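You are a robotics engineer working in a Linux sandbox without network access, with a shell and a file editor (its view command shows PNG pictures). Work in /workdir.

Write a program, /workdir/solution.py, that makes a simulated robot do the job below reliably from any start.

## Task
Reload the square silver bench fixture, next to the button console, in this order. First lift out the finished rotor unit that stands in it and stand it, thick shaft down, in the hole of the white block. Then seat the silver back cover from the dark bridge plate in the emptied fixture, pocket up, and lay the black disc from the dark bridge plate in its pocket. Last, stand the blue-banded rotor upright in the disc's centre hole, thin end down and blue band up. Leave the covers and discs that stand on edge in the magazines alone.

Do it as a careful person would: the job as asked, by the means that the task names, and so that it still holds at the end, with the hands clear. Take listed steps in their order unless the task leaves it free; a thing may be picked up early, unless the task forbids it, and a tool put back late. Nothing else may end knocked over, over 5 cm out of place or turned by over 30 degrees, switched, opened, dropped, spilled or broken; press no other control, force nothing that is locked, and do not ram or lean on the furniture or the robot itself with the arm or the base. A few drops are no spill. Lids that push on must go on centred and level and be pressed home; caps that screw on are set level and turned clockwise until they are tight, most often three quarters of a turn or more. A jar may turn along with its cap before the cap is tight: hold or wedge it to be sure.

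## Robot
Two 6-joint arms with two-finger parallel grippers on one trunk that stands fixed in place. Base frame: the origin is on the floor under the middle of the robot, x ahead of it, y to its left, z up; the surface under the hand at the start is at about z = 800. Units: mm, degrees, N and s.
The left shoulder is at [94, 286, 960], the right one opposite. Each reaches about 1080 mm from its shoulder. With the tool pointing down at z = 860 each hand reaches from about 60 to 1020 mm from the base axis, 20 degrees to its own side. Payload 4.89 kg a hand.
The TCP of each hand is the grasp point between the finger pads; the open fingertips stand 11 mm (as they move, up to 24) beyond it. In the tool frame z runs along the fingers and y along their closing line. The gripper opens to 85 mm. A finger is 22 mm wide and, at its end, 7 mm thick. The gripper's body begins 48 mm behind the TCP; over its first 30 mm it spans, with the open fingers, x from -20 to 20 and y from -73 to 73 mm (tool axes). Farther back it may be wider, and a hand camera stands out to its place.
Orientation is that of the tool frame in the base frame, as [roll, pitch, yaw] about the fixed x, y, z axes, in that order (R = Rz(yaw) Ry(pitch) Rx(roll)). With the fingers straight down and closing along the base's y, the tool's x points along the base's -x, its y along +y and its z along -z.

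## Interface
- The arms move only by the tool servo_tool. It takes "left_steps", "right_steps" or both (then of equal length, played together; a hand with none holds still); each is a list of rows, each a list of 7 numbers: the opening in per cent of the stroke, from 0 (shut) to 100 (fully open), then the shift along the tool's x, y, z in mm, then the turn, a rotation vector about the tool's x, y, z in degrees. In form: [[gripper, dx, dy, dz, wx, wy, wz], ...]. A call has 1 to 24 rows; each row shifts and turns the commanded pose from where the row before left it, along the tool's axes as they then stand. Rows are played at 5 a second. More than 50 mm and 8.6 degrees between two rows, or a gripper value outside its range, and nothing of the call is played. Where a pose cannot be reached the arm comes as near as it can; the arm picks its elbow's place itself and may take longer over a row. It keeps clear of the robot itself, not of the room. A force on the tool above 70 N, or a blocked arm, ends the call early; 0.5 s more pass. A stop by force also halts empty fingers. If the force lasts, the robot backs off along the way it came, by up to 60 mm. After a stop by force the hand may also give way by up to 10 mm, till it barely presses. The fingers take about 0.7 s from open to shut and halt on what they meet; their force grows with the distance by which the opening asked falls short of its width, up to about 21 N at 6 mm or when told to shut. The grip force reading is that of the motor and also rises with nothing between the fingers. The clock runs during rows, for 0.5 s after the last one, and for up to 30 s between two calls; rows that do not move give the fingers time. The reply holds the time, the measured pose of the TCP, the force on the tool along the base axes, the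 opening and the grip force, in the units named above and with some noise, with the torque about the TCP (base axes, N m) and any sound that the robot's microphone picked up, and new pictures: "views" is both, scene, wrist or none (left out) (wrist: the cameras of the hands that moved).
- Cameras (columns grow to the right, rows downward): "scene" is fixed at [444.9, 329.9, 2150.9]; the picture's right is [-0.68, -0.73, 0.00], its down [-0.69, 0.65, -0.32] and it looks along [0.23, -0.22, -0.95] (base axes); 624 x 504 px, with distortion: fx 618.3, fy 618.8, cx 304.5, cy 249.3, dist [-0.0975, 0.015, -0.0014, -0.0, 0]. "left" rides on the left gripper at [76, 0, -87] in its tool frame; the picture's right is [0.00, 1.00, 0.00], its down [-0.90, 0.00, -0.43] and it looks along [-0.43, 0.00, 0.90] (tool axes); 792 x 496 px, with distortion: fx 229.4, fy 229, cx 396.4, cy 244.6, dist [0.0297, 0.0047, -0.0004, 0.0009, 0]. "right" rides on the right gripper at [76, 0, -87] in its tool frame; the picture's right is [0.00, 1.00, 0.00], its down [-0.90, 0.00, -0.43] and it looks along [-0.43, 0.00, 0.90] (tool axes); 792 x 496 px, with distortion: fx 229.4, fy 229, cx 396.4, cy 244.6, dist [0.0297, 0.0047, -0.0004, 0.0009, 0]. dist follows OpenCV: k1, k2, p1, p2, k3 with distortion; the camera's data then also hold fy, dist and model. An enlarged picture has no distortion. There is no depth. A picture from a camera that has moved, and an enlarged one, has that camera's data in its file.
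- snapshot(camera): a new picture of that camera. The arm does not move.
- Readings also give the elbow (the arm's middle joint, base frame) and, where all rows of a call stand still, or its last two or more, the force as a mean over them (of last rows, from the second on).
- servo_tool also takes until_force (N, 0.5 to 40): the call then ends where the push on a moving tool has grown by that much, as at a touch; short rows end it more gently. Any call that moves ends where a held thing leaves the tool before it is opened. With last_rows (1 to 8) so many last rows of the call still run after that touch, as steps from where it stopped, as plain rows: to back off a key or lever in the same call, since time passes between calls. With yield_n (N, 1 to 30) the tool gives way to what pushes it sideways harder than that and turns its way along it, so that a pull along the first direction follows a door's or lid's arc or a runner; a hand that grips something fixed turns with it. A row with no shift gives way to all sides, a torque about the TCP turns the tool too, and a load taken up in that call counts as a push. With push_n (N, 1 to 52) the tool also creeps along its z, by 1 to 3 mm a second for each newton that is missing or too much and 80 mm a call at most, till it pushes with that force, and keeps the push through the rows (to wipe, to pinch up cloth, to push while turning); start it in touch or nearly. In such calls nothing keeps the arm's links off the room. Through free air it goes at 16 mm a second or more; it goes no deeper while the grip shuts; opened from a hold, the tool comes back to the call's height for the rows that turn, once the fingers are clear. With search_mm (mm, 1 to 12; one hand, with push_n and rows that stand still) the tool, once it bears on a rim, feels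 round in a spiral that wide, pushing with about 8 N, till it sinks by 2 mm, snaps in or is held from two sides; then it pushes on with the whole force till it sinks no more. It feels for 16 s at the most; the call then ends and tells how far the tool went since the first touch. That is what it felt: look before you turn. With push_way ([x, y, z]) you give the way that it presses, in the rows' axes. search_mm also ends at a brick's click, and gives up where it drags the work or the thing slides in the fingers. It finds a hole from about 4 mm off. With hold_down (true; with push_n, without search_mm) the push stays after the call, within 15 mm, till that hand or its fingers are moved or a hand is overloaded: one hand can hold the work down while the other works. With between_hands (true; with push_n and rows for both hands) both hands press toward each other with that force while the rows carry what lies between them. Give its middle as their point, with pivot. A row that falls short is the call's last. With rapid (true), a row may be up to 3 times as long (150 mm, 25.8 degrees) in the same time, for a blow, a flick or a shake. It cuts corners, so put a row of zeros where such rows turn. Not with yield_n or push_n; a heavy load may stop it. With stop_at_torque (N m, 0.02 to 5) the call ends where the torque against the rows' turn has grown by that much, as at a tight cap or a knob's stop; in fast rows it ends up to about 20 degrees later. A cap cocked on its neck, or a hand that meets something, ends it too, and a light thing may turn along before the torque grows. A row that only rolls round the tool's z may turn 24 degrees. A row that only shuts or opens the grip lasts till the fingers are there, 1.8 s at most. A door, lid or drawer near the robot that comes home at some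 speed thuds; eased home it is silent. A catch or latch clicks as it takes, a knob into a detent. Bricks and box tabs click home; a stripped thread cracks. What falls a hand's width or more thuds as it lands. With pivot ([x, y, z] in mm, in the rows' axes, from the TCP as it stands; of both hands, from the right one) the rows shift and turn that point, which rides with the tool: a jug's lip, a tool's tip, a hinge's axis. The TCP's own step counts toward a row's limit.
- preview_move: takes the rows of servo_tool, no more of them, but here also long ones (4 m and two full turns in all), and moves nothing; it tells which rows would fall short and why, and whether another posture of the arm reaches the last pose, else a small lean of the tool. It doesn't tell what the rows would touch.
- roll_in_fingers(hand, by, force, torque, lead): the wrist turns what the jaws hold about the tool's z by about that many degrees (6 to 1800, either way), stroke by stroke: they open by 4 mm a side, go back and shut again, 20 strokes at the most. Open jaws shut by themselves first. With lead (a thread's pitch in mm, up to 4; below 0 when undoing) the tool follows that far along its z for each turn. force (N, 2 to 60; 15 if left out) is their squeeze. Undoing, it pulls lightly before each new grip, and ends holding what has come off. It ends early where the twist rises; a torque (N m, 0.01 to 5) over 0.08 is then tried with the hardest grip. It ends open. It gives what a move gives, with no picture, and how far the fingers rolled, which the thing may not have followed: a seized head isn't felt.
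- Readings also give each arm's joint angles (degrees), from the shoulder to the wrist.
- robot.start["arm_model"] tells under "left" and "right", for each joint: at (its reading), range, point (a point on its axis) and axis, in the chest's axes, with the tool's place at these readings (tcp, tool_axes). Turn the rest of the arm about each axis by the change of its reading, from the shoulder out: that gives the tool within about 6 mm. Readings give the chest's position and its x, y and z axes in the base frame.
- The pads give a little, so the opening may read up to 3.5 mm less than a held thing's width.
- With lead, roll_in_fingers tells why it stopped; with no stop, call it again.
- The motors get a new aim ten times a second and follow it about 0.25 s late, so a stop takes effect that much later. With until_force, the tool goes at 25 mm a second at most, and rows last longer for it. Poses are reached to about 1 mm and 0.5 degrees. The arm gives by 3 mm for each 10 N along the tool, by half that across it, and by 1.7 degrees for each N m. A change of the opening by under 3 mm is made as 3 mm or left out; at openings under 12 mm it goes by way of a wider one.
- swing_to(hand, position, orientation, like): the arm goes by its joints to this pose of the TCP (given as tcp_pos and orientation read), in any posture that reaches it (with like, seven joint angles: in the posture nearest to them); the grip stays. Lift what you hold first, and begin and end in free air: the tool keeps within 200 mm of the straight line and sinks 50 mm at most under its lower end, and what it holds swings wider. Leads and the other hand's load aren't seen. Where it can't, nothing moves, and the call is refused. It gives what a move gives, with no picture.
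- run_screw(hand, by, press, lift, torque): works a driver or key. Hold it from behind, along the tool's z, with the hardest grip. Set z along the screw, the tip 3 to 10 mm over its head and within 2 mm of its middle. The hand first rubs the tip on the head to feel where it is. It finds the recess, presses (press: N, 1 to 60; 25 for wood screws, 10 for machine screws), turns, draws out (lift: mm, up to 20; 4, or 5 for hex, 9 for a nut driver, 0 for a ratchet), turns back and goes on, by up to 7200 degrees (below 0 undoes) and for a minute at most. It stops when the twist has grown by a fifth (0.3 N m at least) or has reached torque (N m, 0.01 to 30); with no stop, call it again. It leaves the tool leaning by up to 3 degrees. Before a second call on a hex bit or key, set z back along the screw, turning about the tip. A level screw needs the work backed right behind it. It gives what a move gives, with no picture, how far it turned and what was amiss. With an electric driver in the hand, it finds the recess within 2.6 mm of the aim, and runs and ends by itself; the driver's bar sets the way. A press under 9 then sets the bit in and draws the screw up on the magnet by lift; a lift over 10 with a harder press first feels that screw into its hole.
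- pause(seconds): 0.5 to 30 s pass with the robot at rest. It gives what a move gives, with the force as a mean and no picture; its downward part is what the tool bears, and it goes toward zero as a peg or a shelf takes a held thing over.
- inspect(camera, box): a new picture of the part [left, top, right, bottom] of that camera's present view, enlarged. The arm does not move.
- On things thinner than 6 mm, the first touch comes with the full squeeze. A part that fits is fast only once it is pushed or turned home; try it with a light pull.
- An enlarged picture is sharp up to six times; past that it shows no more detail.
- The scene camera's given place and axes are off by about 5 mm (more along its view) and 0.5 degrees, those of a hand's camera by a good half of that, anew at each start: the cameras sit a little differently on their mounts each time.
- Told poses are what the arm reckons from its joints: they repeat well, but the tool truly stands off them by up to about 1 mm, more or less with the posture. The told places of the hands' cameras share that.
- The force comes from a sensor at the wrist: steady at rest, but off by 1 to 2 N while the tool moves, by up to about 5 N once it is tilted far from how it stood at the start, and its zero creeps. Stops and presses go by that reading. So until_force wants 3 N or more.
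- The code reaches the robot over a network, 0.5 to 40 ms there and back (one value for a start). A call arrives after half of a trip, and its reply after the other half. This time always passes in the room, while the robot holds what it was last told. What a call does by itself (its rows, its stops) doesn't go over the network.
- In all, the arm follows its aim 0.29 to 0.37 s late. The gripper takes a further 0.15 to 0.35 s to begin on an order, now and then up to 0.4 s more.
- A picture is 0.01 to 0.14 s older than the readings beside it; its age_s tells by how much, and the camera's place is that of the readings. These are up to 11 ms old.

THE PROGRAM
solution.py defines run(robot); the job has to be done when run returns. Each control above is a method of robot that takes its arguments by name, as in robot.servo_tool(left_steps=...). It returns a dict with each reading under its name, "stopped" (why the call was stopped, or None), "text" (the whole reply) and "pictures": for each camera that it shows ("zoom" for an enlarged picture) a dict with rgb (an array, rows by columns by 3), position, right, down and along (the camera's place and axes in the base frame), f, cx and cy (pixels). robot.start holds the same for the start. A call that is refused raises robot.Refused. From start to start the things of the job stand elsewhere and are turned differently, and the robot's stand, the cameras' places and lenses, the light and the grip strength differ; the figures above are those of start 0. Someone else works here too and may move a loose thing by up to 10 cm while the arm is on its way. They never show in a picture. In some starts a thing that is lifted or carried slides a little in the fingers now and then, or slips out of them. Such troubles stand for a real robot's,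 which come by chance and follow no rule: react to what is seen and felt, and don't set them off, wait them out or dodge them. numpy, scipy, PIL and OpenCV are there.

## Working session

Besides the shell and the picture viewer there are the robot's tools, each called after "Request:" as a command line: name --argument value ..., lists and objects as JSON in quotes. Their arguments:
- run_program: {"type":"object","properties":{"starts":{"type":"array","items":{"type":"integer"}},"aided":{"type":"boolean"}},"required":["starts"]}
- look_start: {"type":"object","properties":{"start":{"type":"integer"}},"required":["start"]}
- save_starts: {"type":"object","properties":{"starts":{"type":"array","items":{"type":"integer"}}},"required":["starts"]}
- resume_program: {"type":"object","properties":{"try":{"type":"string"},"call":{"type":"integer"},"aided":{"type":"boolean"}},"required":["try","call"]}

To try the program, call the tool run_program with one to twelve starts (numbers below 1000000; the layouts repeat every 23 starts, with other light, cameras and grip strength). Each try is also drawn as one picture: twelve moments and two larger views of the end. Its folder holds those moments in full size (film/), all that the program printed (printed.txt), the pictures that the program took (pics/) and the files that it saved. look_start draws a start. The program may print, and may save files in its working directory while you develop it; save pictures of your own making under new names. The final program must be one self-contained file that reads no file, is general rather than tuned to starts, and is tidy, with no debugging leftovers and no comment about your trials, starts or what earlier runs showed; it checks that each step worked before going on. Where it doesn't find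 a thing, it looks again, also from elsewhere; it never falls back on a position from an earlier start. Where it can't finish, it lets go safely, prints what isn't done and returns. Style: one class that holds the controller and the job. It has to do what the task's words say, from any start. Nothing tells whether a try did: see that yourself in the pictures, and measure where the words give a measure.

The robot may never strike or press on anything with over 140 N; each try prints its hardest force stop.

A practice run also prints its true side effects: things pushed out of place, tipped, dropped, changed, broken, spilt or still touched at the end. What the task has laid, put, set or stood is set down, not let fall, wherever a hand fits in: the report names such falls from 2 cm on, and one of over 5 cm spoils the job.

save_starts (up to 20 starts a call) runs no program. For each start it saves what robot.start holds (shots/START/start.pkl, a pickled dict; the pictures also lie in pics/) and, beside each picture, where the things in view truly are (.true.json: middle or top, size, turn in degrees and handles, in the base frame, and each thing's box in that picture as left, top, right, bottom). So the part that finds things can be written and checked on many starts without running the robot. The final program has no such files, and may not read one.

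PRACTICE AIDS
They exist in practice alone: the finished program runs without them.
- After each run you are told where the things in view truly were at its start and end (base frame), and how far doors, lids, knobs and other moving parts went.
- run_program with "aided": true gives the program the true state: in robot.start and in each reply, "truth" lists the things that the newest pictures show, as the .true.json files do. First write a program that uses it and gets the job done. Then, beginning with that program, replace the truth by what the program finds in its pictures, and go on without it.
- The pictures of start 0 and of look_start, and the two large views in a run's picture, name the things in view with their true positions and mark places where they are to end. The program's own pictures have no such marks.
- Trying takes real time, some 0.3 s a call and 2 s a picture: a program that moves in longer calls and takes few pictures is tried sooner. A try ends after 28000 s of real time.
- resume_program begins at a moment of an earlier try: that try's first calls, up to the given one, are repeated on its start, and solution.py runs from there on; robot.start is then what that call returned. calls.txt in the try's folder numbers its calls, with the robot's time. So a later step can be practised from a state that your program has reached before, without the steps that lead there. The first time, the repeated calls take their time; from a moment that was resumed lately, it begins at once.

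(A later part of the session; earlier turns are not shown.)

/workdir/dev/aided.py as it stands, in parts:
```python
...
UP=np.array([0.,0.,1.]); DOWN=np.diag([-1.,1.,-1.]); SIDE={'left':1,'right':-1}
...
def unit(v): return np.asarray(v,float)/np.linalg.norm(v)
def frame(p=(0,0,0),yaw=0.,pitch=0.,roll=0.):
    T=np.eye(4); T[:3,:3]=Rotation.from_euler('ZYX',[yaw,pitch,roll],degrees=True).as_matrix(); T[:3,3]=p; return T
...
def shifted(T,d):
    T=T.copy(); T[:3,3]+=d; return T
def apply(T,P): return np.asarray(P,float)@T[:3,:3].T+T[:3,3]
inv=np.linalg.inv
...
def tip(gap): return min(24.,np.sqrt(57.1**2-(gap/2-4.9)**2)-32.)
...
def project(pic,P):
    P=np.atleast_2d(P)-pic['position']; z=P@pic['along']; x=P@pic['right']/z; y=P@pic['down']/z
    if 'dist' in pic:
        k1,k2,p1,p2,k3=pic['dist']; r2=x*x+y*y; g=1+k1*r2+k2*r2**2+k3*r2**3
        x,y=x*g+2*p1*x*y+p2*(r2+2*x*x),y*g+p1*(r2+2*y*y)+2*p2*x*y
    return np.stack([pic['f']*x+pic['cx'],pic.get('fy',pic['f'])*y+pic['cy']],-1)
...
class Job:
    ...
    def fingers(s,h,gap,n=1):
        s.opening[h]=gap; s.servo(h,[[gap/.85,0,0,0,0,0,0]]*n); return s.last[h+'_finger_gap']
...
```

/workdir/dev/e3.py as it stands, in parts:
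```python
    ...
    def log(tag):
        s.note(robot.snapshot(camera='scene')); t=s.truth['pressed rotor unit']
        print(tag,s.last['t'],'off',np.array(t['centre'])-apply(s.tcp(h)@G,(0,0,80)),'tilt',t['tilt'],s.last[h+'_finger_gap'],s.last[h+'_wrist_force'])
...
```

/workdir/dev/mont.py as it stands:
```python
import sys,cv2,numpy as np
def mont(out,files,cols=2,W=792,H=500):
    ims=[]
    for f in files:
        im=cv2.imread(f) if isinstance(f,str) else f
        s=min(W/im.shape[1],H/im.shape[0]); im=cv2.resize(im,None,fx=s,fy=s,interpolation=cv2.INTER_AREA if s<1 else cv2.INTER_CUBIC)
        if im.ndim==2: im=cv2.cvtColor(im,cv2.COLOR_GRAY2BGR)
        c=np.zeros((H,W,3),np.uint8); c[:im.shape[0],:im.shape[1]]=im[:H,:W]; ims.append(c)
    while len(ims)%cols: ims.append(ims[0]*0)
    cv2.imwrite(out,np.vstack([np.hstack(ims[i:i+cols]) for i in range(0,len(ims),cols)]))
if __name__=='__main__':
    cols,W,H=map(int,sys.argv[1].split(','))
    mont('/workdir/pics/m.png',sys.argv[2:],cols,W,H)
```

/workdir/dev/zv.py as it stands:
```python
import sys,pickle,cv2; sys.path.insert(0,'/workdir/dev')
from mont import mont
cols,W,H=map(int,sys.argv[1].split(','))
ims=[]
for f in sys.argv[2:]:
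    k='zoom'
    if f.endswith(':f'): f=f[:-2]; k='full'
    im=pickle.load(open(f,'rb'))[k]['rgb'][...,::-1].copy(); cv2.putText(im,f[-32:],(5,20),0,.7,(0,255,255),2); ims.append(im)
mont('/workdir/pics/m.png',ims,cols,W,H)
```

View /workdir/pics/m1.png

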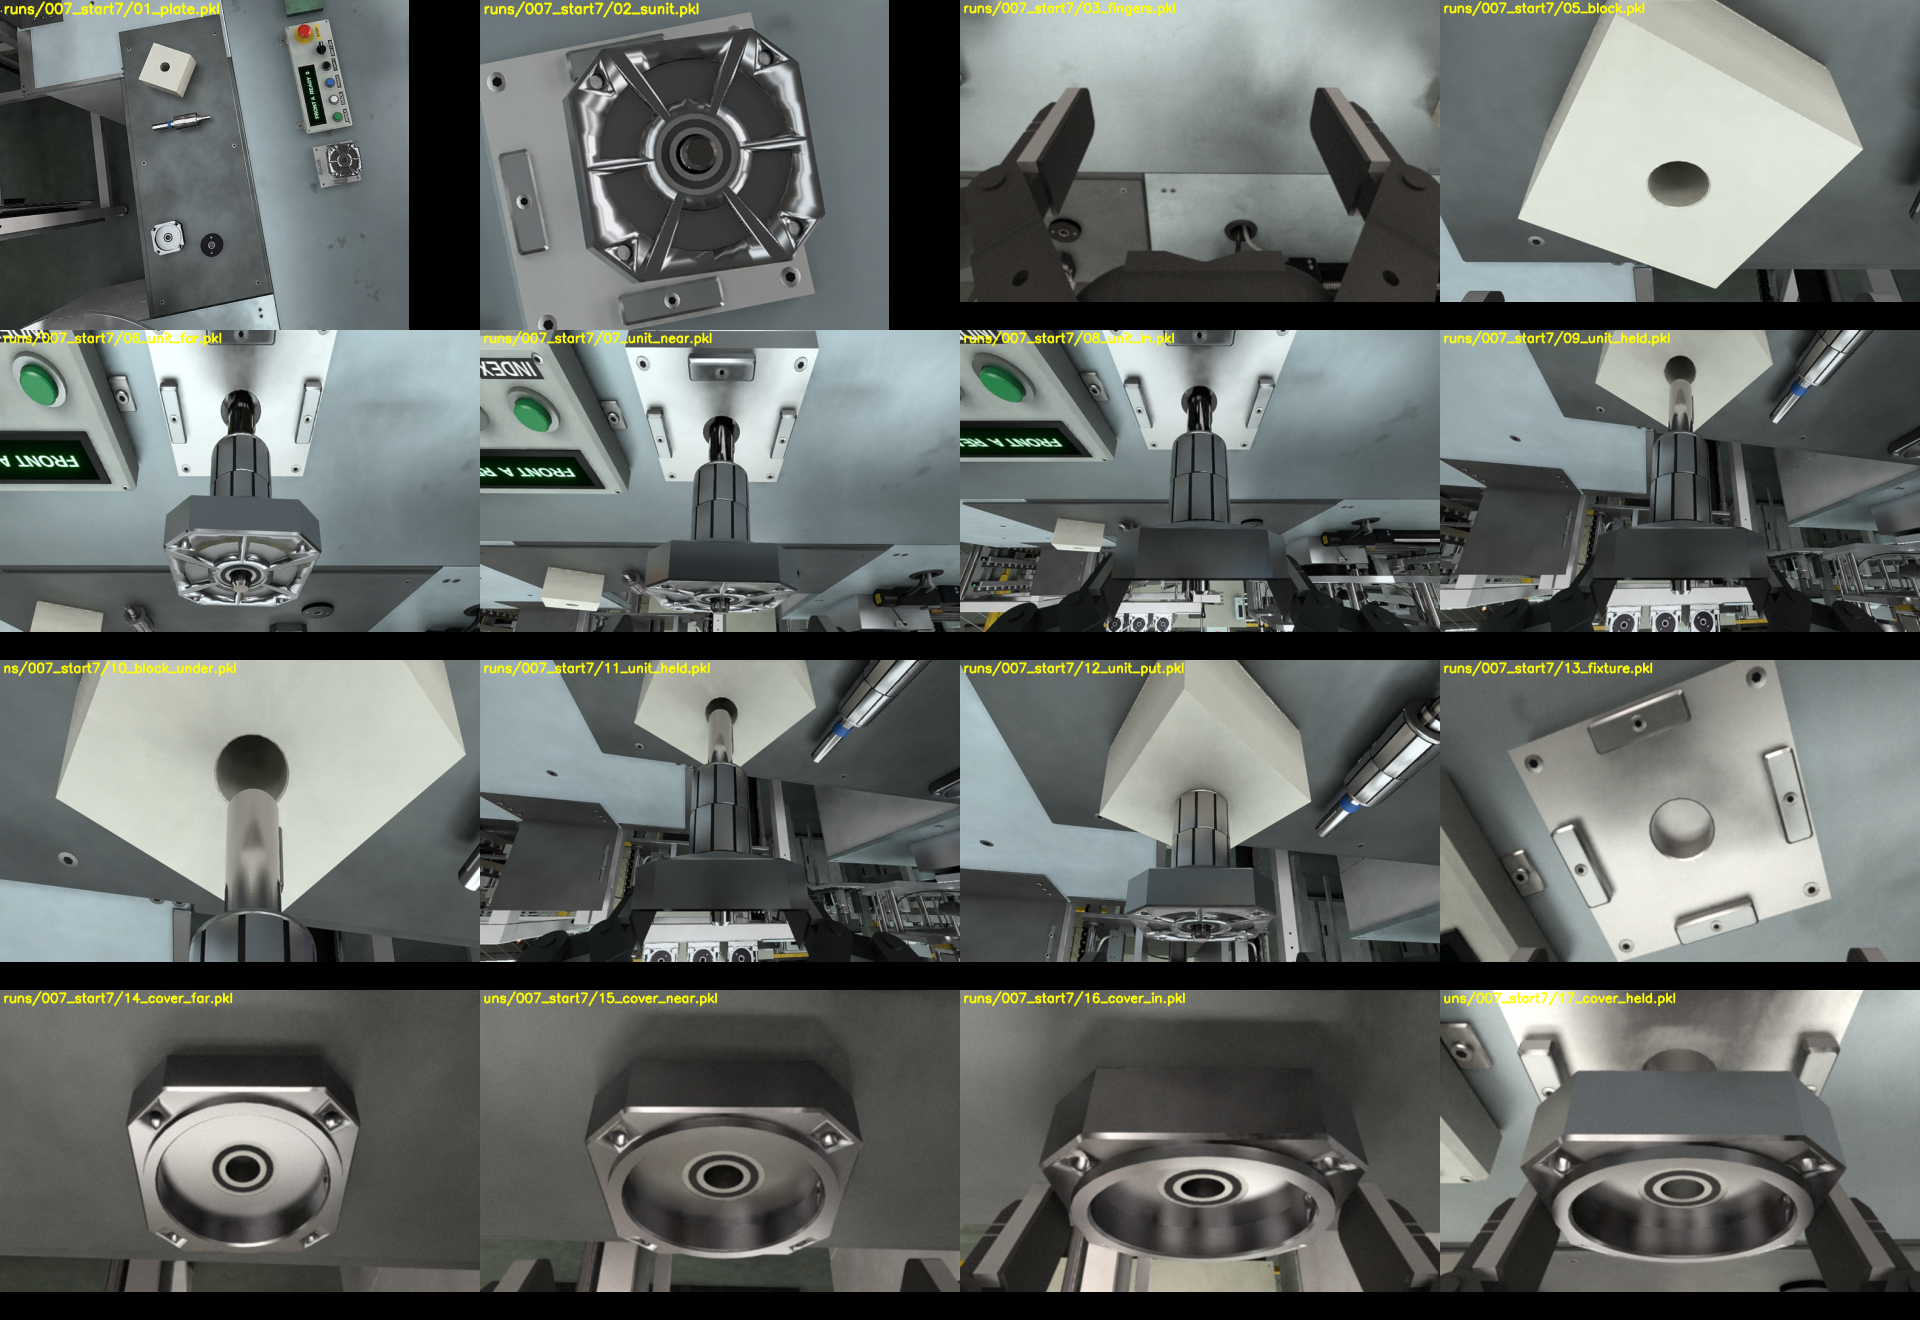

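View /workdir/pics/m.png

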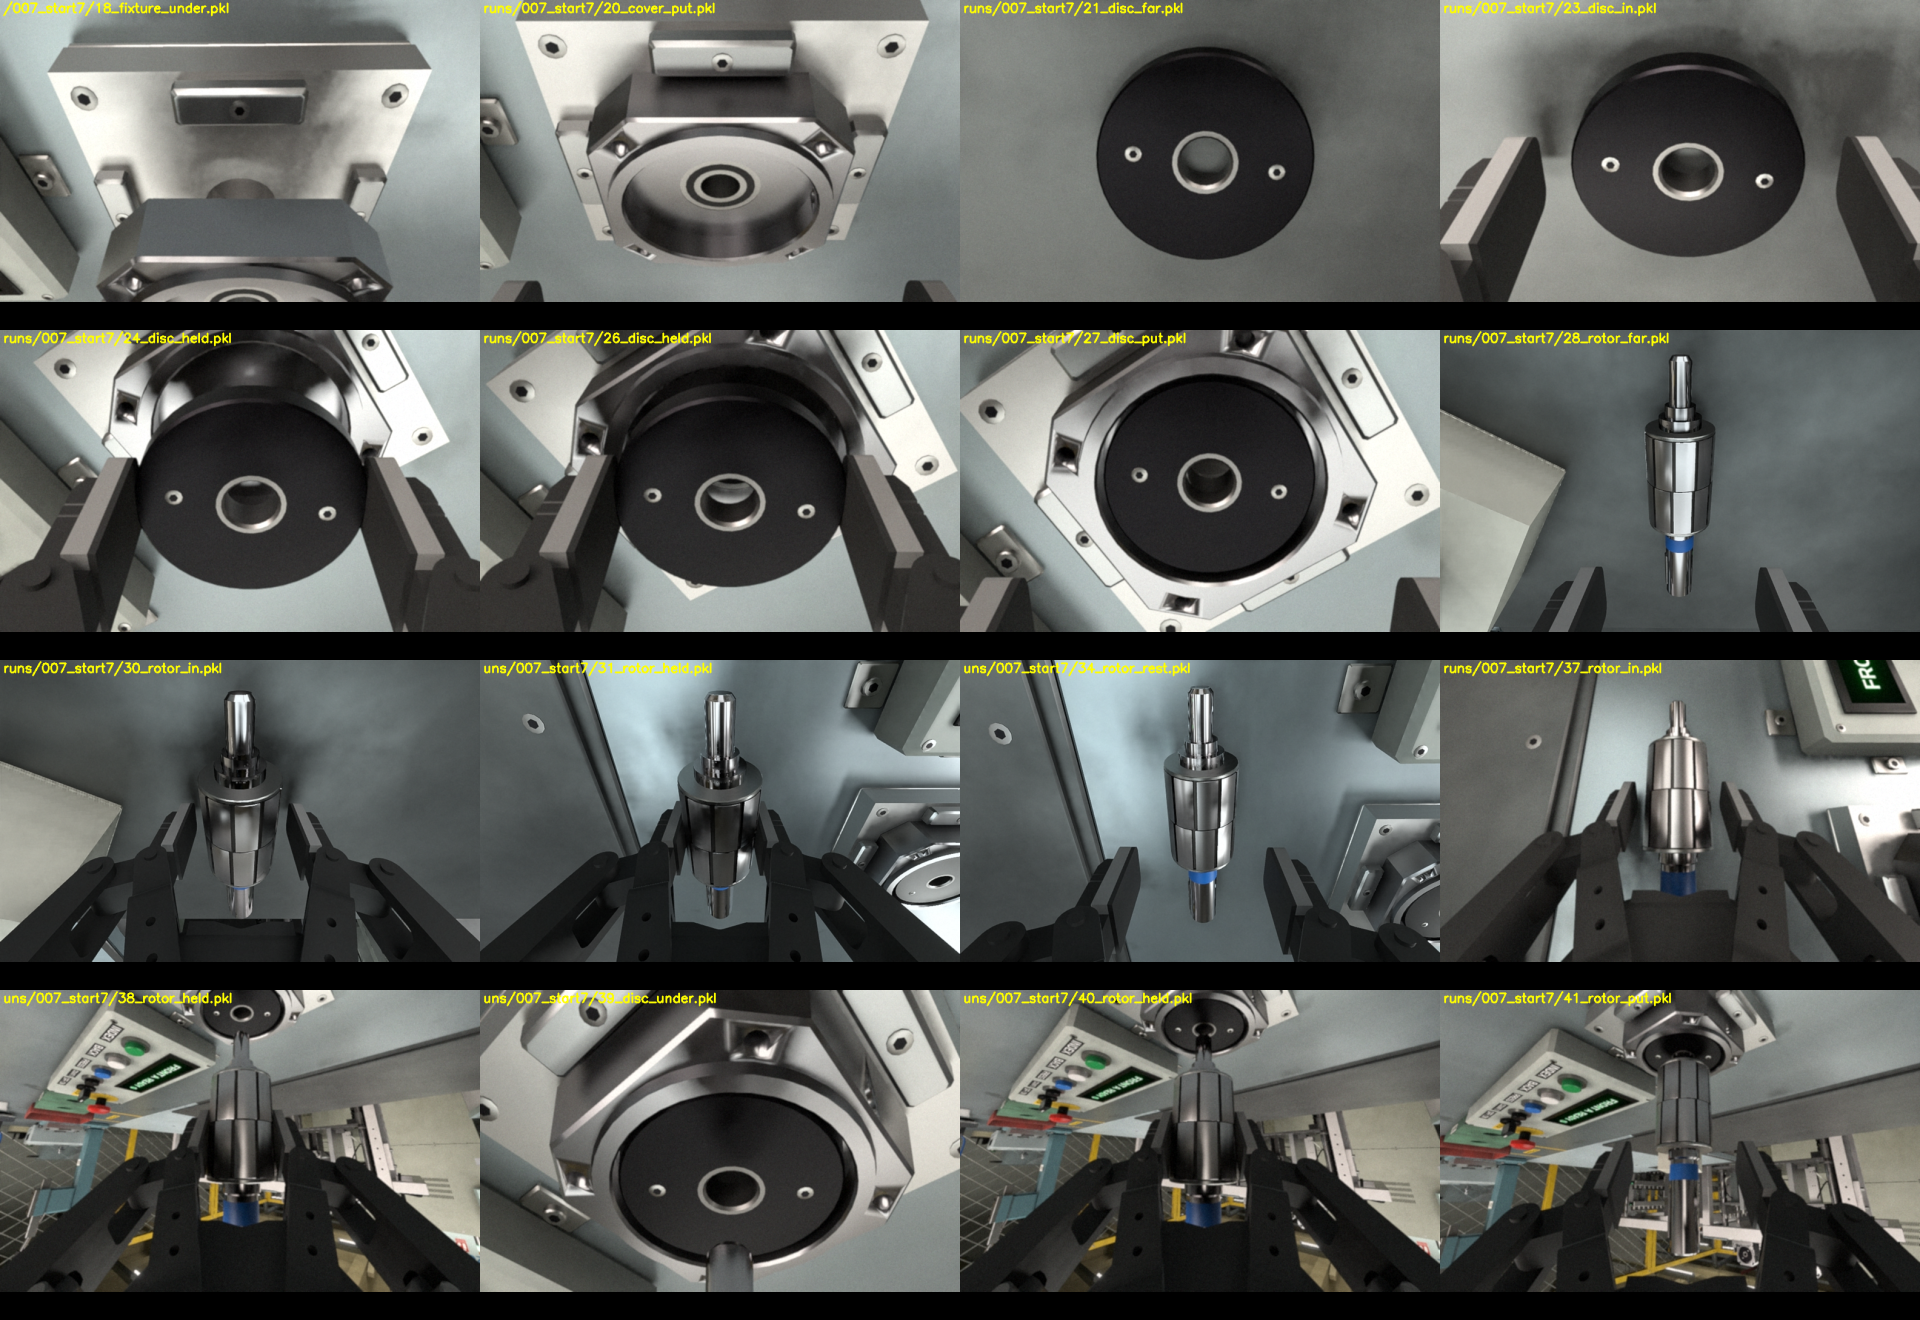

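```bash
cd /workdir; python3 dev/zv.py 2,792,496 runs/007_start7/03_fingers.pkl runs/007_start1/04_fingers.pkl runs/007_start2/03_fingers.pkl runs/007_start4/04_fingers.pkl; python3 -c "
import pickle
d=pickle.load(open('runs/007_start7/03_fingers.pkl','rb'))
for k in ('zoom','full'): print({a:(b if a!='rgb' else b.shape) for a,b in d[k].items()})
print(d['reading']); 
for t in d['truth'].values(): print(t)
"
```

```text
{'position': array([ 354.3,  469.1, 1176.9]), 'right': array([-0.0078,  1.    , -0.0012]), 'down': array([0.9019, 0.0076, 0.4319]), 'along': array([ 0.4319,  0.0022, -0.9019]), 'f': 511.9, 'cx': 395.5, 'cy': 64.9, 'age_s': 0.043, 'rgb': (498, 792, 3)}
{'position': array([ 354.4,  469.1, 1176.9]), 'right': array([-0.0078,  1.    , -0.0012]), 'down': array([0.9019, 0.0076, 0.4319]), 'along': array([ 0.4318,  0.0022, -0.902 ]), 'f': 229.4, 'cx': 396.4, 'cy': 244.6, 'fy': 229.0, 'dist': array([ 0.0297,  0.0047, -0.0004,  0.0009,  0.    ]), 'model': 'radial', 'age_s': 0.026, 'rgb': (496, 792, 3)}
{'stopped': None, 'text': "t: 6.8\nleft_tcp_pos: [430.3, 469.8, 1090.3]\nleft_orientation: [-179.9, 0.1, -179.6]\nleft_wrist_force: [-0.2, 0.4, -0.2]\nleft_torque: [-0.08, -0.01, -0.01]\nleft_finger_gap: 85.3\nleft_finger_force: 0.0\nleft_joint angles: [-28.8, -19.6, 0.0, 113.7, 94.2, 89.9, -28.4]\nleft_elbow: [-62.2, 344.8, 1360.1]\nright_tcp_pos: [429.6, -469.2, 1090.2]\nright_orientation: [180.0, 0.0, 180.0]\nright_wrist_force: [-0.8, 0.0, 0.4]\nright_torque: [0.01, -0.12, 0.01]\nright_finger_gap: 85.3\nright_finger_force: 0.0\nright_joint angles: [-28.7, -19.7, 0.0, 113.8, 94.2, 89.9, -28.7]\nright_elbow: [-61.9, -344.9, 1360.0]\nright joints allow a turn about the tool's z of: [200.0, -140.0]\nchest position: [0.0, -0.0, 960.1]\nchest axes: [[1.0, 0.0, 0.0001],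 [0.0, 1.0, 0.0], [-0.0001, 0.0, 1.0]]", 't': 6.8, 'left_tcp_pos': [430.3, 469.8, 1090.3], 'left_orientation': [-179.9, 0.1, -179.6], 'left_wrist_force': [-0.2, 0.4, -0.2], 'left_torque': [-0.08, -0.01, -0.01], 'left_finger_gap': 85.3, 'left_finger_force': 0.0, 'left_joint angles': [-28.8, -19.6, 0.0, 113.7, 94.2, 89.9, -28.4], 'left_elbow': [-62.2, 344.8, 1360.1], 'right_tcp_pos': [429.6, -469.2, 1090.2], 'right_orientation': [180.0, 0.0, 180.0], 'right_wrist_force': [-0.8, 0.0, 0.4], 'right_torque': [0.01, -0.12, 0.01], 'right_finger_gap': 85.3, 'right_finger_force': 0.0, 'right_joint angles': [-28.7, -19.7, 0.0, 113.8, 94.2, 89.9, -28.7], 'right_elbow': [-61.9, -344.9, 1360.0], "right joints allow a turn about the tool's z of": [200.0, -140.0], 'chest position': [0.0, -0.0, 960.1], 'chest axes': [[1.0, 0.0, 0.0001], [0.0, 1.0, 0.0], [-0.0001, 0.0, 1.0]], 'truth': [{'name': 'pressed rotor unit', 'centre': [550.0, 75.0, 884.0], 'size': [59.0, 59.0, 160.0], 'yaw': -90.0, 'tilt': 0, 'foot_top_z': [804.0, 964.0]}, {'name': 'unit stand well', 'top': [962.0, -270.0, 812.0], 'size': [27.0, 27.0], 'yaw': 60.0}, {'name': 'back cover', 'centre': [1033.0, 180.0, 818.0], 'size': [80.0, 80.0, 24.0], 'yaw': 3.0, 'tilt': 0, 'foot_top_z': [806.0, 830.0]}, {'name': 'bench fixture nest', 'top': [550.0, 75.0, 820.0], 'size': [84.0, 84.0], 'yaw': -90.0}, {'name': 'inertia disc', 'centre': [923.0, 222.0, 810.0], 'size': [59.0, 59.0, 9.0], 'yaw': -147.0, 'tilt': 0, 'foot_top_z': [806.0, 815.0]}, {'name': 'back cover pocket', 'top': [1033.0, 180.0, 819.0], 'size': [63.0, 63.0], 'yaw': -9.0}, {'name': 'blue banded rotor', 'centre': [950.0, -120.0, 826.0], 'size': [40.0, 40.0, 160.0], 'yaw': -90.0, 'tilt': 90, 'foot_top_z': [803.0, 849.0]}, {'name': 'inertia disc bore', 'top': [923.0, 222.0, 791.0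], 'size': [14.0, 14.0], 'yaw': -159.0}, {'name': 'green rack', 'centre': [545.0, -490.0, 811.0], 'size': [220.0, 110.0, 22.0], 'yaw': -90.0, 'tilt': 0, 'foot_top_z': [800.0, 822.0]}, {'name': 'red emergency stop', 'centre': [565.0, -305.0, 858.0], 'handles': [[565.0, -305.0, 858.0]], 'moves': 'slides', 'axis': [0.0, 0.0, -1.0], 'now': 0.0, 'shut_open': [0.0, 8.0]}, {'name': 'press power switch', 'centre': [526.0, -250.0, 844.0], 'handles': [[526.0, -250.0, 849.0]], 'moves': 'turns', 'axis': [0.0, 0.0, -1.0], 'pivot': [526.0, -250.0, 832.0], 'now': 90.0, 'shut_open': [0.0, 90.0]}, {'name': 'counter reset button', 'centre': [522.0, -200.0, 839.0], 'handles': [[522.0, -200.0, 843.0]], 'moves': 'slides', 'axis': [0.0, 0.0, -1.0], 'now': -0.0, 'shut_open': [0.0, 4.0]}, {'name': 'red reject tray', 'centre': [560.0, -710.0, 815.0], 'size': [160.0, 150.0, 30.0], 'yaw': -90.0, 'tilt': 0, 'foot_top_z': [800.0, 830.0]}, {'name': 'press button', 'centre': [522.0, -150.0, 839.0], 'handles': [[522.0, -150.0, 843.0]], 'moves': 'slides', 'axis': [0.0, 0.0, -1.0], 'now': -0.0, 'shut_open': [0.0, 4.0]}, {'name': 'grey rag', 'centre': [340.0, -761.0, 801.0], 'corners': [[442.0, -838.0, 801.0], [439.0, -689.0, 801.0], [238.0, -686.0, 801.0], [241.0, -835.0, 801.0]], 'top_z': 810.0, 'own_corners': [[238.0, -686.0, 801.0], [239.0, -690.0, 803.0], [440.0, -690.0, 802.0], [439.0, -689.0, 801.0]], 'lies_open': 0.52}, {'name': 'back cover of the pressed unit', 'centre': [550.0, 75.0, 947.0], 'moves': 'turns', 'axis': [0.0, 0.0, 1.0], 'pivot': [550.0, 75.0, 956.0], 'now': 0.0, 'shut_open': [0.0, 360.0]}]}
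{'name': 'pressed rotor unit', 'centre': [550.0, 75.0, 884.0], 'size': [59.0, 59.0, 160.0], 'yaw': -90.0, 'tilt': 0, 'foot_top_z': [804.0, 964.0]}
{'name': 'unit stand well', 'top': [962.0, -270.0, 812.0], 'size': [27.0, 27.0], 'yaw': 60.0}
{'name': 'back cover', 'centre': [1033.0, 180.0, 818.0], 'size': [80.0, 80.0, 24.0], 'yaw': 3.0, 'tilt': 0, 'foot_top_z': [806.0, 830.0]}
{'name': 'bench fixture nest', 'top': [550.0, 75.0, 820.0], 'size': [84.0, 84.0], 'yaw': -90.0}
{'name': 'inertia disc', 'centre': [923.0, 222.0, 810.0], 'size': [59.0, 59.0, 9.0], 'yaw': -147.0, 'tilt': 0, 'foot_top_z': [806.0, 815.0]}
{'name': 'back cover pocket', 'top': [1033.0, 180.0, 819.0], 'size': [63.0, 63.0], 'yaw': -9.0}
{'name': 'blue banded rotor', 'centre': [950.0, -120.0, 826.0], 'size': [40.0, 40.0, 160.0], 'yaw': -90.0, 'tilt': 90, 'foot_top_z': [803.0, 849.0]}
{'name': 'inertia disc bore', 'top': [923.0, 222.0, 791.0], 'size': [14.0, 14.0], 'yaw': -159.0}
{'name': 'press power switch', 'centre': [526.0, -250.0, 844.0], 'handles': [[526.0, -250.0, 849.0]], 'moves': 'turns', 'axis': [0.0, 0.0, -1.0], 'pivot': [526.0, -250.0, 832.0], 'now': 90.0, 'shut_open': [0.0, 90.0]}
{'name': 'counter reset button', 'centre': [522.0, -200.0, 839.0], 'handles': [[522.0, -200.0, 843.0]], 'moves': 'slides', 'axis': [0.0, 0.0, -1.0], 'now': -0.0, 'shut_open': [0.0, 4.0]}
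{'name': 'red emergency stop', 'centre': [565.0, -305.0, 858.0], 'handles': [[565.0, -305.0, 858.0]], 'moves': 'slides', 'axis': [0.0, 0.0, -1.0], 'now': 0.0, 'shut_open': [0.0, 8.0]}
{'name': 'press button', 'centre': [522.0, -150.0, 839.0], 'handles': [[522.0, -150.0, 843.0]], 'moves': 'slides', 'axis': [0.0, 0.0, -1.0], 'now': -0.0, 'shut_open': [0.0, 4.0]}
{'name': 'back cover of the pressed unit', 'centre': [550.0, 75.0, 947.0], 'moves': 'turns', 'axis': [0.0, 0.0, 1.0], 'pivot': [550.0, 75.0, 956.0], 'now': 0.0, 'shut_open': [0.0, 360.0]}
{'name': 'back button', 'centre': [522.0, -100.0, 839.0], 'handles': [[522.0, -100.0, 843.0]], 'moves': 'slides', 'axis': [0.0, 0.0, -1.0], 'now': -0.0, 'shut_open': [0.0, 4.0]}
{'name': 'index button', 'centre': [522.0, -50.0, 839.0], 'handles': [[522.0, -50.0, 843.0]], 'moves': 'slides', 'axis': [0.0, 0.0, -1.0], 'now': -0.0, 'shut_open': [0.0, 4.0]}
{'name': 'green rack', 'centre': [545.0, -490.0, 811.0], 'size': [220.0, 110.0, 22.0], 'yaw': -90.0, 'tilt': 0, 'foot_top_z': [800.0, 822.0]}
{'name': 'red reject tray', 'centre': [560.0, -710.0, 815.0], 'size': [160.0, 150.0, 30.0], 'yaw': -90.0, 'tilt': 0, 'foot_top_z': [800.0, 830.0]}
{'name': 'grey rag', 'centre': [340.0, -761.0, 801.0], 'corners': [[442.0, -838.0, 801.0], [439.0, -689.0, 801.0], [238.0, -686.0, 801.0], [241.0, -835.0, 801.0]], 'top_z': 810.0, 'own_corners': [[238.0, -686.0, 801.0], [239.0, -690.0, 803.0], [440.0, -690.0, 802.0], [439.0, -689.0, 801.0]], 'lies_open': 0.52}
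```

View /workdir/pics/m.png

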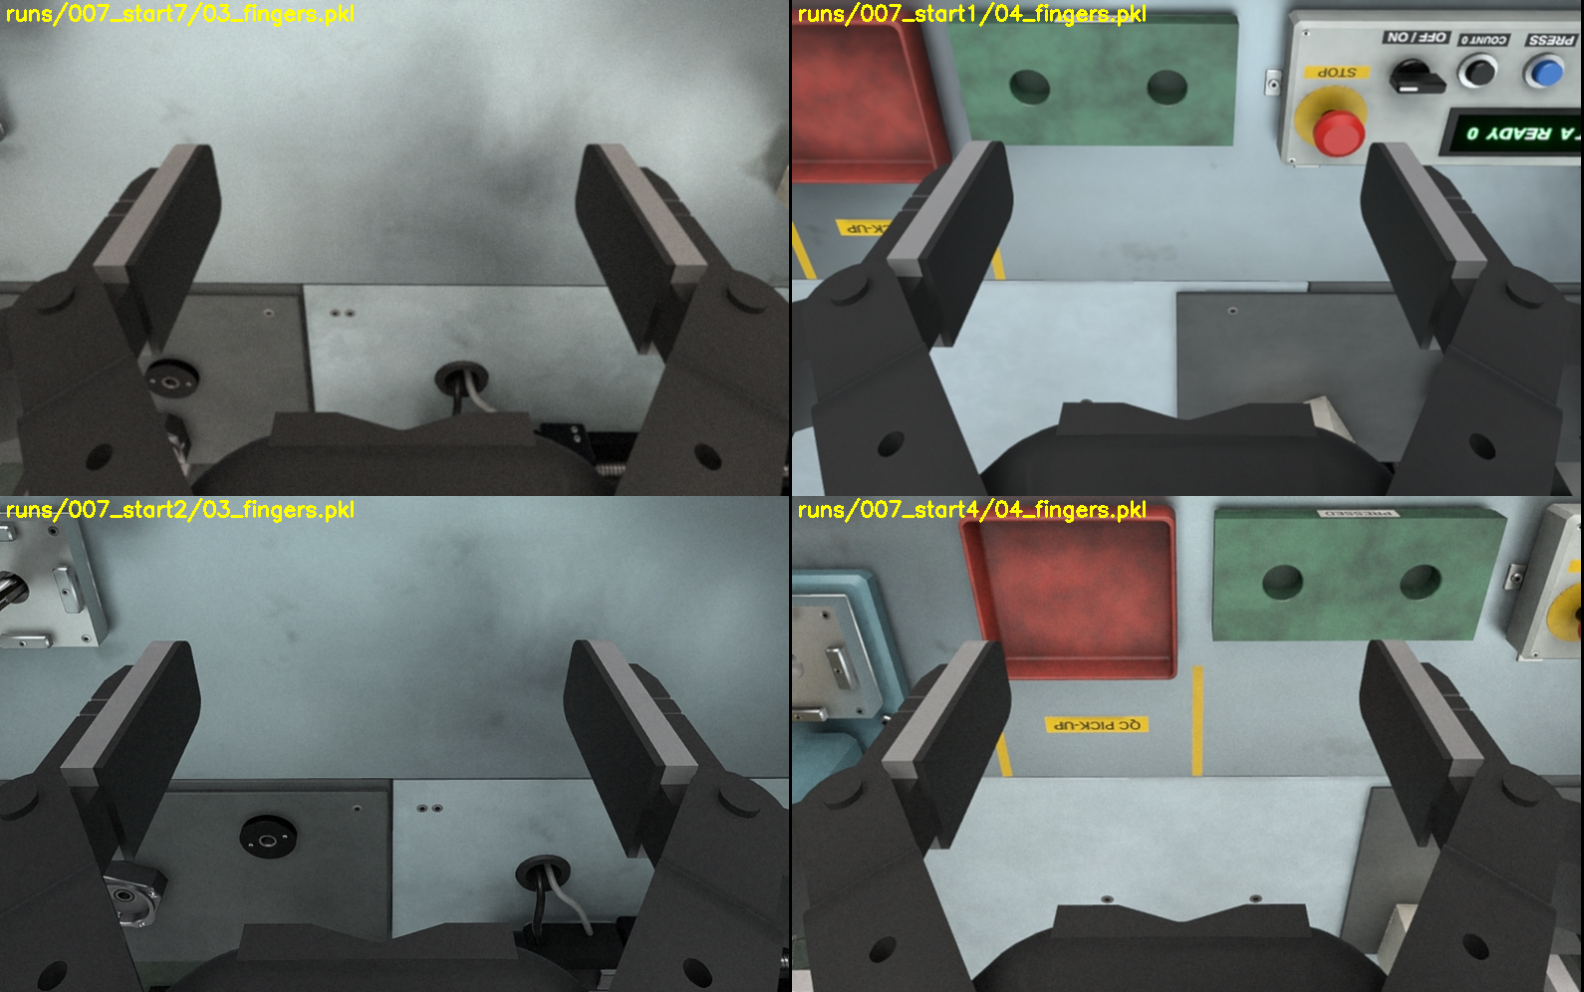

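```bash
cd /workdir; cat > /tmp/a.py <<'E'
import sys,glob,pickle; sys.path.insert(0,'dev')
from aided import *
np.set_printoptions(precision=2)
for run in ['007_start7','007_start2']:
  for f in sorted(glob.glob(f'runs/{run}/*.pkl')):
    d=pickle.load(open(f,'rb')); h=d['cam']
    if h=='scene': continue
    r,p,y=d['reading'][h+'_orientation']; T=frame(d['reading'][h+'_tcp_pos'],y,p,r)
    o=[]
    for k in('full','zoom'):
        z=d[k]; C=np.eye(4); C[:3]=np.c_[z['right'],z['down'],z['along'],z['position']]
        M=inv(T)@C; o+=[M[:3,3],Rotation.from_matrix(M[:3,:3]).as_euler('ZYX',degrees=True)]
    if int(f.split('/')[-1][:2])%3==0: print(f[-22:],h[0],*o)
E
python3 /tmp/a.py
```

```text
_start7/03_fingers.pkl l [ 75.75  -0.32 -86.73] [ 89.95   0.03 -25.48] [ 75.85  -0.32 -86.73] [ 89.95   0.03 -25.49]
start7/06_unit_far.pkl r [ 76.36  -0.15 -86.13] [ 89.93   0.05 -25.5 ] [ 76.36  -0.15 -86.13] [ 89.93   0.05 -25.5 ]
tart7/09_unit_held.pkl r [ 76.58   0.05 -86.07] [ 89.94   0.11 -25.48] [ 76.51   0.03 -86.  ] [ 89.94   0.11 -25.48]
start7/12_unit_put.pkl r [ 76.3    0.2  -86.35] [ 89.94   0.07 -25.49] [ 76.22   0.3  -86.41] [ 89.94   0.06 -25.49]
art7/15_cover_near.pkl l [ 75.56  -0.32 -86.6 ] [ 89.95  -0.03 -25.47] [ 75.52  -0.42 -86.69] [ 89.95  -0.05 -25.46]
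7/18_fixture_under.pkl l [ 75.7   -0.39 -86.45] [ 89.96   0.01 -25.47] [ 75.66  -0.29 -86.54] [ 89.96   0.01 -25.47]
start7/21_disc_far.pkl l [ 75.66  -0.42 -86.8 ] [ 89.97   0.01 -25.47] [ 75.66  -0.42 -86.8 ] [ 89.97   0.01 -25.47]
tart7/24_disc_held.pkl l [ 75.27  -0.13 -86.87] [ 89.93  -0.04 -25.46] [ 75.27  -0.13 -86.87] [ 89.93  -0.04 -25.46]
start7/27_disc_put.pkl l [ 75.66  -0.25 -86.91] [ 89.9  -0.  -25.5] [ 75.57  -0.2  -86.91] [ 89.9  -0.  -25.5]
start7/30_rotor_in.pkl r [ 76.16  -0.31 -86.29] [ 89.9    0.02 -25.47] [ 76.16  -0.31 -86.29] [ 89.9    0.02 -25.47]
tart7/33_rotor_put.pkl r [ 76.55  -0.07 -86.44] [ 89.93  -0.01 -25.5 ] [ 76.55   0.03 -86.44] [ 89.93  -0.01 -25.5 ]
art7/36_rotor_near.pkl l [ 76.58  -0.51 -86.48] [ 89.96  -0.02 -25.45] [ 76.51  -0.61 -86.41] [ 89.95  -0.03 -25.46]
art7/39_disc_under.pkl l [ 75.81   0.15 -86.27] [ 89.94   0.02 -25.43] [ 75.81   0.15 -86.27] [ 89.95   0.01 -25.43]
_start2/03_fingers.pkl l [ 76.1  -1.  -86.9] [ 90.09   0.01 -25.41] [ 76.1  -1.  -86.9] [ 90.09   0.01 -25.42]
start2/06_unit_far.pkl r [ 76.91  -0.5  -86.42] [ 90.05   0.06 -25.5 ] [ 76.98  -0.5  -86.49] [ 90.05   0.06 -25.5 ]
tart2/09_unit_held.pkl r [ 76.62  -0.67 -86.56] [ 90.04   0.08 -25.44] [ 76.62  -0.67 -86.56] [ 90.04   0.08 -25.44]
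start2/12_unit_put.pkl r [ 76.52  -0.59 -86.45] [ 90.04   0.06 -25.51] [ 76.45  -0.59 -86.52] [ 90.04   0.06 -25.51]
art2/15_cover_near.pkl l [ 75.9   -0.83 -86.86] [ 90.05   0.03 -25.42] [ 75.9   -0.83 -86.86] [ 90.05   0.03 -25.42]
2/18_fixture_under.pkl l [ 76.36  -0.81 -86.62] [ 90.05   0.07 -25.52] [ 76.36  -0.81 -86.62] [ 90.05   0.07 -25.52]
start2/21_disc_far.pkl l [ 76.25  -0.84 -86.86] [ 90.05   0.04 -25.49] [ 76.25  -0.84 -86.76] [ 90.04   0.05 -25.49]
tart2/24_disc_held.pkl l [ 75.84  -0.81 -86.87] [ 90.07   0.06 -25.43] [ 75.84  -0.81 -86.87] [ 90.07   0.06 -25.43]
start2/27_disc_put.pkl l [ 75.89  -0.73 -86.97] [ 90.07   0.06 -25.39] [ 75.89  -0.73 -86.97] [ 90.07   0.06 -25.39]
start2/30_rotor_in.pkl r [ 76.25  -0.53 -86.39] [ 90.04   0.07 -25.44] [ 76.25  -0.53 -86.39] [ 90.04   0.07 -25.44]
tart2/33_rotor_put.pkl r [ 76.95   0.06 -86.22] [ 90.    -0.03 -25.61] [ 76.95   0.06 -86.22] [ 90.    -0.03 -25.6 ]
art2/36_rotor_near.pkl l [ 76.8   -0.14 -86.13] [ 90.02   0.04 -25.55] [ 76.73  -0.14 -86.06] [ 90.02   0.04 -25.55]
art2/39_disc_under.pkl l [ 76.02  -0.71 -86.34] [ 90.09   0.01 -25.47] [ 76.02  -0.71 -86.34] [ 90.09   0.01 -25.47]
```

```bash
cd /workdir; cat > dev/v1.py <<'E'
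import numpy as np, cv2
from scipy.spatial import cKDTree
from scipy.spatial.transform import Rotation
from aided import frame,tool,tool_angles,shifted,apply,inv,yaw_of,tip,unit,UP,project
def path(points,sign=0,step=2.5):
    rows=[]
    for a,b in zip(np.array(points[:-1],float),np.array(points[1:],float)):
        n=max(1,round(np.linalg.norm(b-a)/step))
        rows+=[[*(a+(b-a)*(i+.5)/n),*unit(b-a)*(sign or 1),abs(sign)] for i in range(n)]
    return np.array(rows)
def ring(r,z,sign=0,x=0,y=0):
    n=int(12+1.8*r); a=np.arange(n)*2*np.pi/n; c,s,k=np.cos(a),np.sin(a),sign or 1
    return np.c_[x+r*c,y+r*s,z+0*a,-k*s,k*c,0*a,abs(sign)+0*a]
def fourfold(rows):
    out=[]
    for k in range(4):
        R=frame(yaw=90*k)[:3,:3]; out.append(np.c_[rows[:,:3]@R.T,rows[:,3:6]@R.T,rows[:,6]])
    return np.vstack(out)
def square(h,z,cut=0,sign=0,step=2.5):
    return fourfold(path([(h,cut-h,z),(h,h-cut,z)]+([(h-cut,h,z)] if cut else []),sign,step))
def posts(x,y,z0,z1,step=2.5): return fourfold(path([(x,y,z0),(x,y,z1)],0,step))
def solid(r,z0,z1,bore=0,hx=99,hy=99,x=0,y=0): return (x,y,hx,hy,bore,r,z0,z1)
# feature lists: (function, args) so that they can be tuned
F={
'block':[(square,55,68,0,1,4),(ring,13.5,68,-1),(square,55,0,0,0,4),(posts,55,55,0,68,4)],
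'disc':[(ring,29.5,9,-1),(ring,29.5,0,-1),(ring,9.3,9,1),(ring,7.5,9,-1)],
'cover':[(square,40,21,13),(square,40,0,13),(posts,40,27,0,21),(posts,27,40,0,21),(ring,35,24),(ring,31.5,24),(ring,7,13,-1),(ring,9,13,1),(ring,11.5,13,-1),(ring,14,13)],
'fixture':[(square,55,20),(square,55,0),(ring,13.5,20),(lambda x,y:fourfold(ring(2,20,-1,x,y)),46,46),(lambda x,z:fourfold(ring(1.5,z,-1,x,0)),47,27.5),
           (lambda x,z:fourfold(path([(x,-19,z),(x,19,z)])),42.5,27.5),(lambda x,z:fourfold(path([(x,-19,z),(x,19,z)])),52,27.5)],
'rotor':[(ring,6,1),(ring,8.5,23.5),(ring,12,28),(ring,20,34),(ring,20,65),(ring,20,96),(ring,11,103),(ring,9.5,110),(ring,9.5,120),(ring,9.5,159)],
'unit':[(ring,9.5,1),(ring,11,57),(ring,20,64),(ring,20,95),(ring,20,126),(ring,35,131)],
'cap':[(square,40,134,13),(square,40,155,13),(posts,40,27,134,155),(posts,27,40,134,155),(ring,6,160),(ring,9,156),(ring,11.5,156),(ring,14,156)],
}
SOLIDS={
'block':[solid(99,0,68,13.5,55,55)],
'disc':[solid(29.5,0,9,7.5)],
'cover':[solid(47.4,0,13,7,40,40),solid(47.4,13,21,31.5,40,40),solid(35,21,24,31.5)],
'fixture':[solid(99,0,20,13.5,55,55)]+[solid(99,20,27.5,0,*((5,20,47*k,0),(20,5,0,47*k))[i]) for i in(0,1) for k in(-1,1)],
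'rotor':[solid(6,0,23.5),solid(8.5,23.5,28),solid(12,28,34),solid(20,34,96),solid(11,96,103),solid(9.5,103,160)],
'unit':[solid(9.5,0,57),solid(11,57,64),solid(20,64,126),solid(35,131,134),solid(47.4,134,155,0,40,40)],
}
SOLIDS['cap']=SOLIDS['unit']
BARRELS={'rotor':[(6,1,23.5),(20,34,96),(9.5,103,159)],'unit':[(9.5,1,57),(20,64,126)],'disc':[(29.5,0,9)]}
def pads(gap,P=(11,1.3,7,0,37.5)):
    x,a,b,dz,L=P; e=tip(gap)+dz; y=gap/2; out=[]
    for k in(-1,1):
        out+=[path([(x,k*(y+a),e-2),(x,k*(y+a),e-L)],k,1.5),path([(x,k*(y+b),e-L),(x,k*(y+b),e-6)],k,1.5),path([(x,k*(y+a),e),(x,k*(y+b),e)],0,.7),path([(x,k*(y+a),e-L),(x,k*(y+b),e-L)],0,.7),path([(-x,k*y,e-4),(-x,k*y,e-L)],0,1.5)]
    return out
def hand_solids(gap):
    e=tip(gap); y=gap/2
    return [solid(199,e-38,e,0,11.5,7.3,0,k*(y+7)) for k in(-1,1)]+[solid(199,-100,e-36,0,19,22,0,k*(y+23)) for k in(-1,1)]+[solid(199,-200,-48,0,20,45),solid(38,-200,-80)]
def build(name):
    parts=[f[0](*f[1:]) for f in F[name]]
    return np.vstack([np.c_[p,np.full(len(p),i)] for i,p in enumerate(parts)])
EDGES={n:build(n) for n in F}
def prepare(pic,T=None):
    pic=dict(pic)
    if T is not None: pic['right'],pic['down'],pic['along'],pic['position']=T[:3].T
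    L=np.log(pic['rgb'].astype(np.float32).mean(2)+25); L=cv2.GaussianBlur(L,(0,0),1.3)
    gx,gy=cv2.Sobel(L,-1,1,0),cv2.Sobel(L,-1,0,1); m=np.hypot(gx,gy); noise=max(np.percentile(m,30),.012)
    k=100/noise; on=cv2.Canny(*(np.clip(g*k,-23000,23000).astype(np.int16) for g in(gx,gy)),300,600,L2gradient=True)>0
    v,u=np.nonzero(on); pic['spots']=np.c_[u,v].astype(float); pic['ways']=np.c_[gx[on],gy[on]]/m[on][:,None]; pic['on']=on; pic['noise']=noise
    return pic
def outline(name,T,pic,others=(),E=None):
    E=EDGES[name] if E is None else E
    eye=apply(inv(T),pic['position'])
    for j,(r,z0,z1) in enumerate(BARRELS.get(name,())):
        d=np.hypot(*eye[:2])
        if d>r*1.2:
            for k in(-1,1):
                a=np.arctan2(eye[1],eye[0])+k*np.arccos(r/d); x,y=r*np.cos(a),r*np.sin(a)
                p=path([(x,y,z0),(x,y,z1)],0,2); E=np.vstack([E,np.c_[p,np.full(len(p),100+j)]])
    P=apply(T,E[:,:3]); ray=pic['position']-P; far=np.linalg.norm(ray,axis=1); ray/=far[:,None]
    X=P[:,None]+ray[:,None]*np.minimum(.8*1.22**np.arange(27),far[:,None])[...,None]
    seen=(P-pic['position'])@pic['along']>20
    for S,A in [(SOLIDS.get(name,()),T),*others]:
        x,y,z=np.moveaxis(apply(inv(A),X),-1,0); r=np.hypot(x,y)
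        for cx,cy,hx,hy,bore,R,z0,z1 in S:
            seen&=~((abs(x-cx)<hx-.15)&(abs(y-cy)<hy-.15)&(r>bore+.15*(bore>0))&(r<R-.15)&(z>z0+.1)&(z<z1-.1)).any(1)
    P,E=P[seen],E[seen]; t=E[:,3:6]@T[:3,:3].T
    return P,t,E
def normals(pic,P,t):
    q=project(pic,P); d=project(pic,P+.1*t)-q; d/=np.linalg.norm(d,axis=1)[:,None]+1e-9
    return q,np.c_[d[:,1],-d[:,0]]
def nearest(pic,q,n,signed,tol):
    key=round(np.log2(tol)*2); lam=2**(key/2)*3
    T=pic.setdefault('trees',{})
    if key not in T: T[key]=cKDTree(np.c_[pic['spots'],lam*pic['ways']])
    d,i=T[key].query(np.c_[q,lam*n],distance_upper_bound=4*tol); d2,i2=T[key].query(np.c_[q,-lam*n],distance_upper_bound=4*tol)
    flip=(d2<d)&(signed==0); d,i=np.where(flip,d2,d),np.where(flip,i2,i)
    return np.minimum(i,len(pic['spots'])-1),np.exp(-.5*(d/tol)**2)
def fit(pic,name,T,spread,axes=np.eye(3),others=(),tols=(3,2,1.4,1,.7,.5,.5),E=None,mid=(0,0,0),info=None):
    total=np.zeros(6); H,W=pic['on'].shape; prior=1/np.r_[spread[:3],np.radians(spread[3:])]**2
    for tol in tols:
        P,t,e=outline(name,T,pic,others,E); q,n=normals(pic,P,t)
        ok=(q>2).all(1)&(q<[W-3,H-3]).all(1); P,q,n,e=P[ok],q[ok],n[ok],e[ok]
        if len(P)<20: return T,0.
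        c=apply(T,mid); mm=((P-pic['position'])@pic['along']).mean()/pic['f']
        i,w=nearest(pic,q,n,e[:,6],max(tol/mm,1.2)); r=((pic['spots'][i]-q)*n).sum(1)*mm
        g=np.stack([((project(pic,P+.1*a)-q)*n).sum(1)*mm/.1 for a in np.eye(3)],1)
        J=np.c_[g@axes,np.cross(P-c,g)@axes]; w2=w/max(tol,1)**2
        d=np.linalg.solve(J.T@(J*w2[:,None])+np.diag(prior),J.T@(w2*r)-prior*total); total+=d
        R=Rotation.from_rotvec(axes@d[3:]).as_matrix(); M=np.eye(4); M[:3,:3]=R; M[:3,3]=c-R@c+axes@d[:3]; T=M@T
    if info is not None: info.update(q=q,w=w,r=r,e=e,g=g@T[:3,:3],spot=pic['spots'][i],n=n)
    return T,w.mean()
def draw(pic,info,edges=True):
    im=(255*(pic['rgb'][...,::-1]/255.)**.7).astype(np.uint8)
    if edges: im[pic['on']]=(255,160,0)
    for q,w in zip(info['q'],info['w']): cv2.circle(im,tuple(np.round(q*8).astype(int)),14,(0,255,0) if w>.5 else (0,0,255),-1,cv2.LINE_AA,3)
    return im
E
cat > dev/t1.py <<'E'
import sys,glob,pickle; sys.path.insert(0,'/workdir/dev')
from v1 import *
from mont import mont
np.set_printoptions(precision=2,suppress=True,linewidth=170)
MOUNT=frame((76,0,-87),90,0,-25.48)
def tcp(d):
    h=d['cam']; r,p,y=d['reading'][h+'_orientation']; return frame(d['reading'][h+'_tcp_pos'],y,p,r)
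def scan(pic,name,poses,shifts,tol,others=(),E=None):
    H,W=pic['on'].shape; mm=(poses[0][:3,3]-pic['position'])@pic['along']/pic['f']; ang=np.arctan2(*pic['ways'].T[::-1]); u,v=pic['spots'].T.astype(int)
    maps=np.zeros((36,H,W),np.float32)
    for b in range(24):
        im=np.ones((H,W),np.uint8); k=np.cos(ang-b*np.pi/12)>.96; im[v[k],u[k]]=0
        maps[b]=np.exp(-.5*(cv2.distanceTransform(im,cv2.DIST_L2,3).clip(0,99)*mm/tol)**2)
    maps[24:]=np.maximum(maps[:12],maps[12:24]); out=[]
    for T in poses:
        P,t,e=outline(name,T,pic,others,E); q,n=normals(pic,P,t); b=np.round(np.arctan2(n[:,1],n[:,0])*12/np.pi).astype(int)%24; b=np.where(e[:,6]>0,b,24+b%12)
        Q=project(pic,(P+shifts[:,None]).reshape(-1,3)).reshape(len(shifts),-1,2).round().astype(int)
        s=maps[b,Q[...,1].clip(0,H-1),Q[...,0].clip(0,W-1)].mean(1); k=s.argmax(); out.append((s[k],shifted(T,shifts[k])))
    return sorted(out,key=lambda a:-a[0])
def grid(rx,ry,rz,s): return np.stack(np.meshgrid(*[np.arange(-(r//s)*s,r+.01,s) for r in(rx,ry,rz)]),-1).reshape(-1,3)
def calib(d,P=(11,1.3,7,0,37.5),info=None,spread=(4,4,4,.25,.25,.25)):
    pic=prepare(d['zoom'],MOUNT); E=np.vstack([np.c_[p,np.full(len(p),i%5)] for i,p in enumerate(pads(d['reading'][d['cam']+'_finger_gap'],P))])
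    s,T=scan(pic,'pads',[np.eye(4)],grid(7,7,7,1),.7,(),E)[0]
    T,sc=fit(pic,'pads',T,spread,E=E,tols=(1,.7,.5,.3,.3,.3),mid=(76,0,-87),info=info)
    return inv(T)@MOUNT,sc,pic
if __name__=='__main__':
    ims=[]
    for f in sorted(glob.glob('/workdir/runs/007*/*fingers.pkl')):
        d=pickle.load(open(f,'rb')); info={}; M,sc,pic=calib(d,info=info); D=M@inv(MOUNT)
        print(f[-22:],M[:3,3]-MOUNT[:3,3],Rotation.from_matrix(D[:3,:3]).as_rotvec(degrees=True),round(sc,2),pic['noise']); ims.append(draw(pic,info))
    mont('/workdir/pics/m.png',ims[:4],2,792,496)
E
python3 dev/t1.py
```

```text
_start0/03_fingers.pkl [ 1.33 -1.01  0.64] [ 0.04 -0.01 -0.02] 0.67 0.016552364
_start0/04_fingers.pkl [-4.44 -2.66  9.93] [ 0.05 -0.01 -0.06] 0.68 0.022323573
_start1/03_fingers.pkl [1.23 1.22 1.07] [-0.07 -0.01  0.07] 0.69 0.01632078
_start1/04_fingers.pkl [-0.33 -0.02  3.24] [ 0.06  0.   -0.05] 0.71 0.016535081
_start2/03_fingers.pkl [-2.47  1.36  6.52] [-0.03  0.01 -0.01] 0.64 0.024559772
_start2/04_fingers.pkl [-4.79  0.99  3.63] [ 0.01  0.01 -0.01] 0.76 0.015704684
_start4/03_fingers.pkl [ 2.3  -2.62  4.43] [ 0.02 -0.   -0.05] 0.71 0.01901241
_start4/04_fingers.pkl [ 0.14  1.36 -0.07] [-0.07 -0.    0.05] 0.73 0.027147708
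_start5/03_fingers.pkl [-1.96  0.65 -0.91] [-0.06 -0.01  0.06] 0.69 0.014991964
_start5/04_fingers.pkl [-2.4  -0.8   2.76] [-0.01  0.02  0.  ] 0.78 0.03218456
_start7/03_fingers.pkl [-0.98 -0.95  3.99] [-0.01 -0.01  0.01] 0.72 0.025364175
_start7/04_fingers.pkl [-1.34  0.13  1.  ] [ 0.09 -0.   -0.07] 0.73 0.020737188
```

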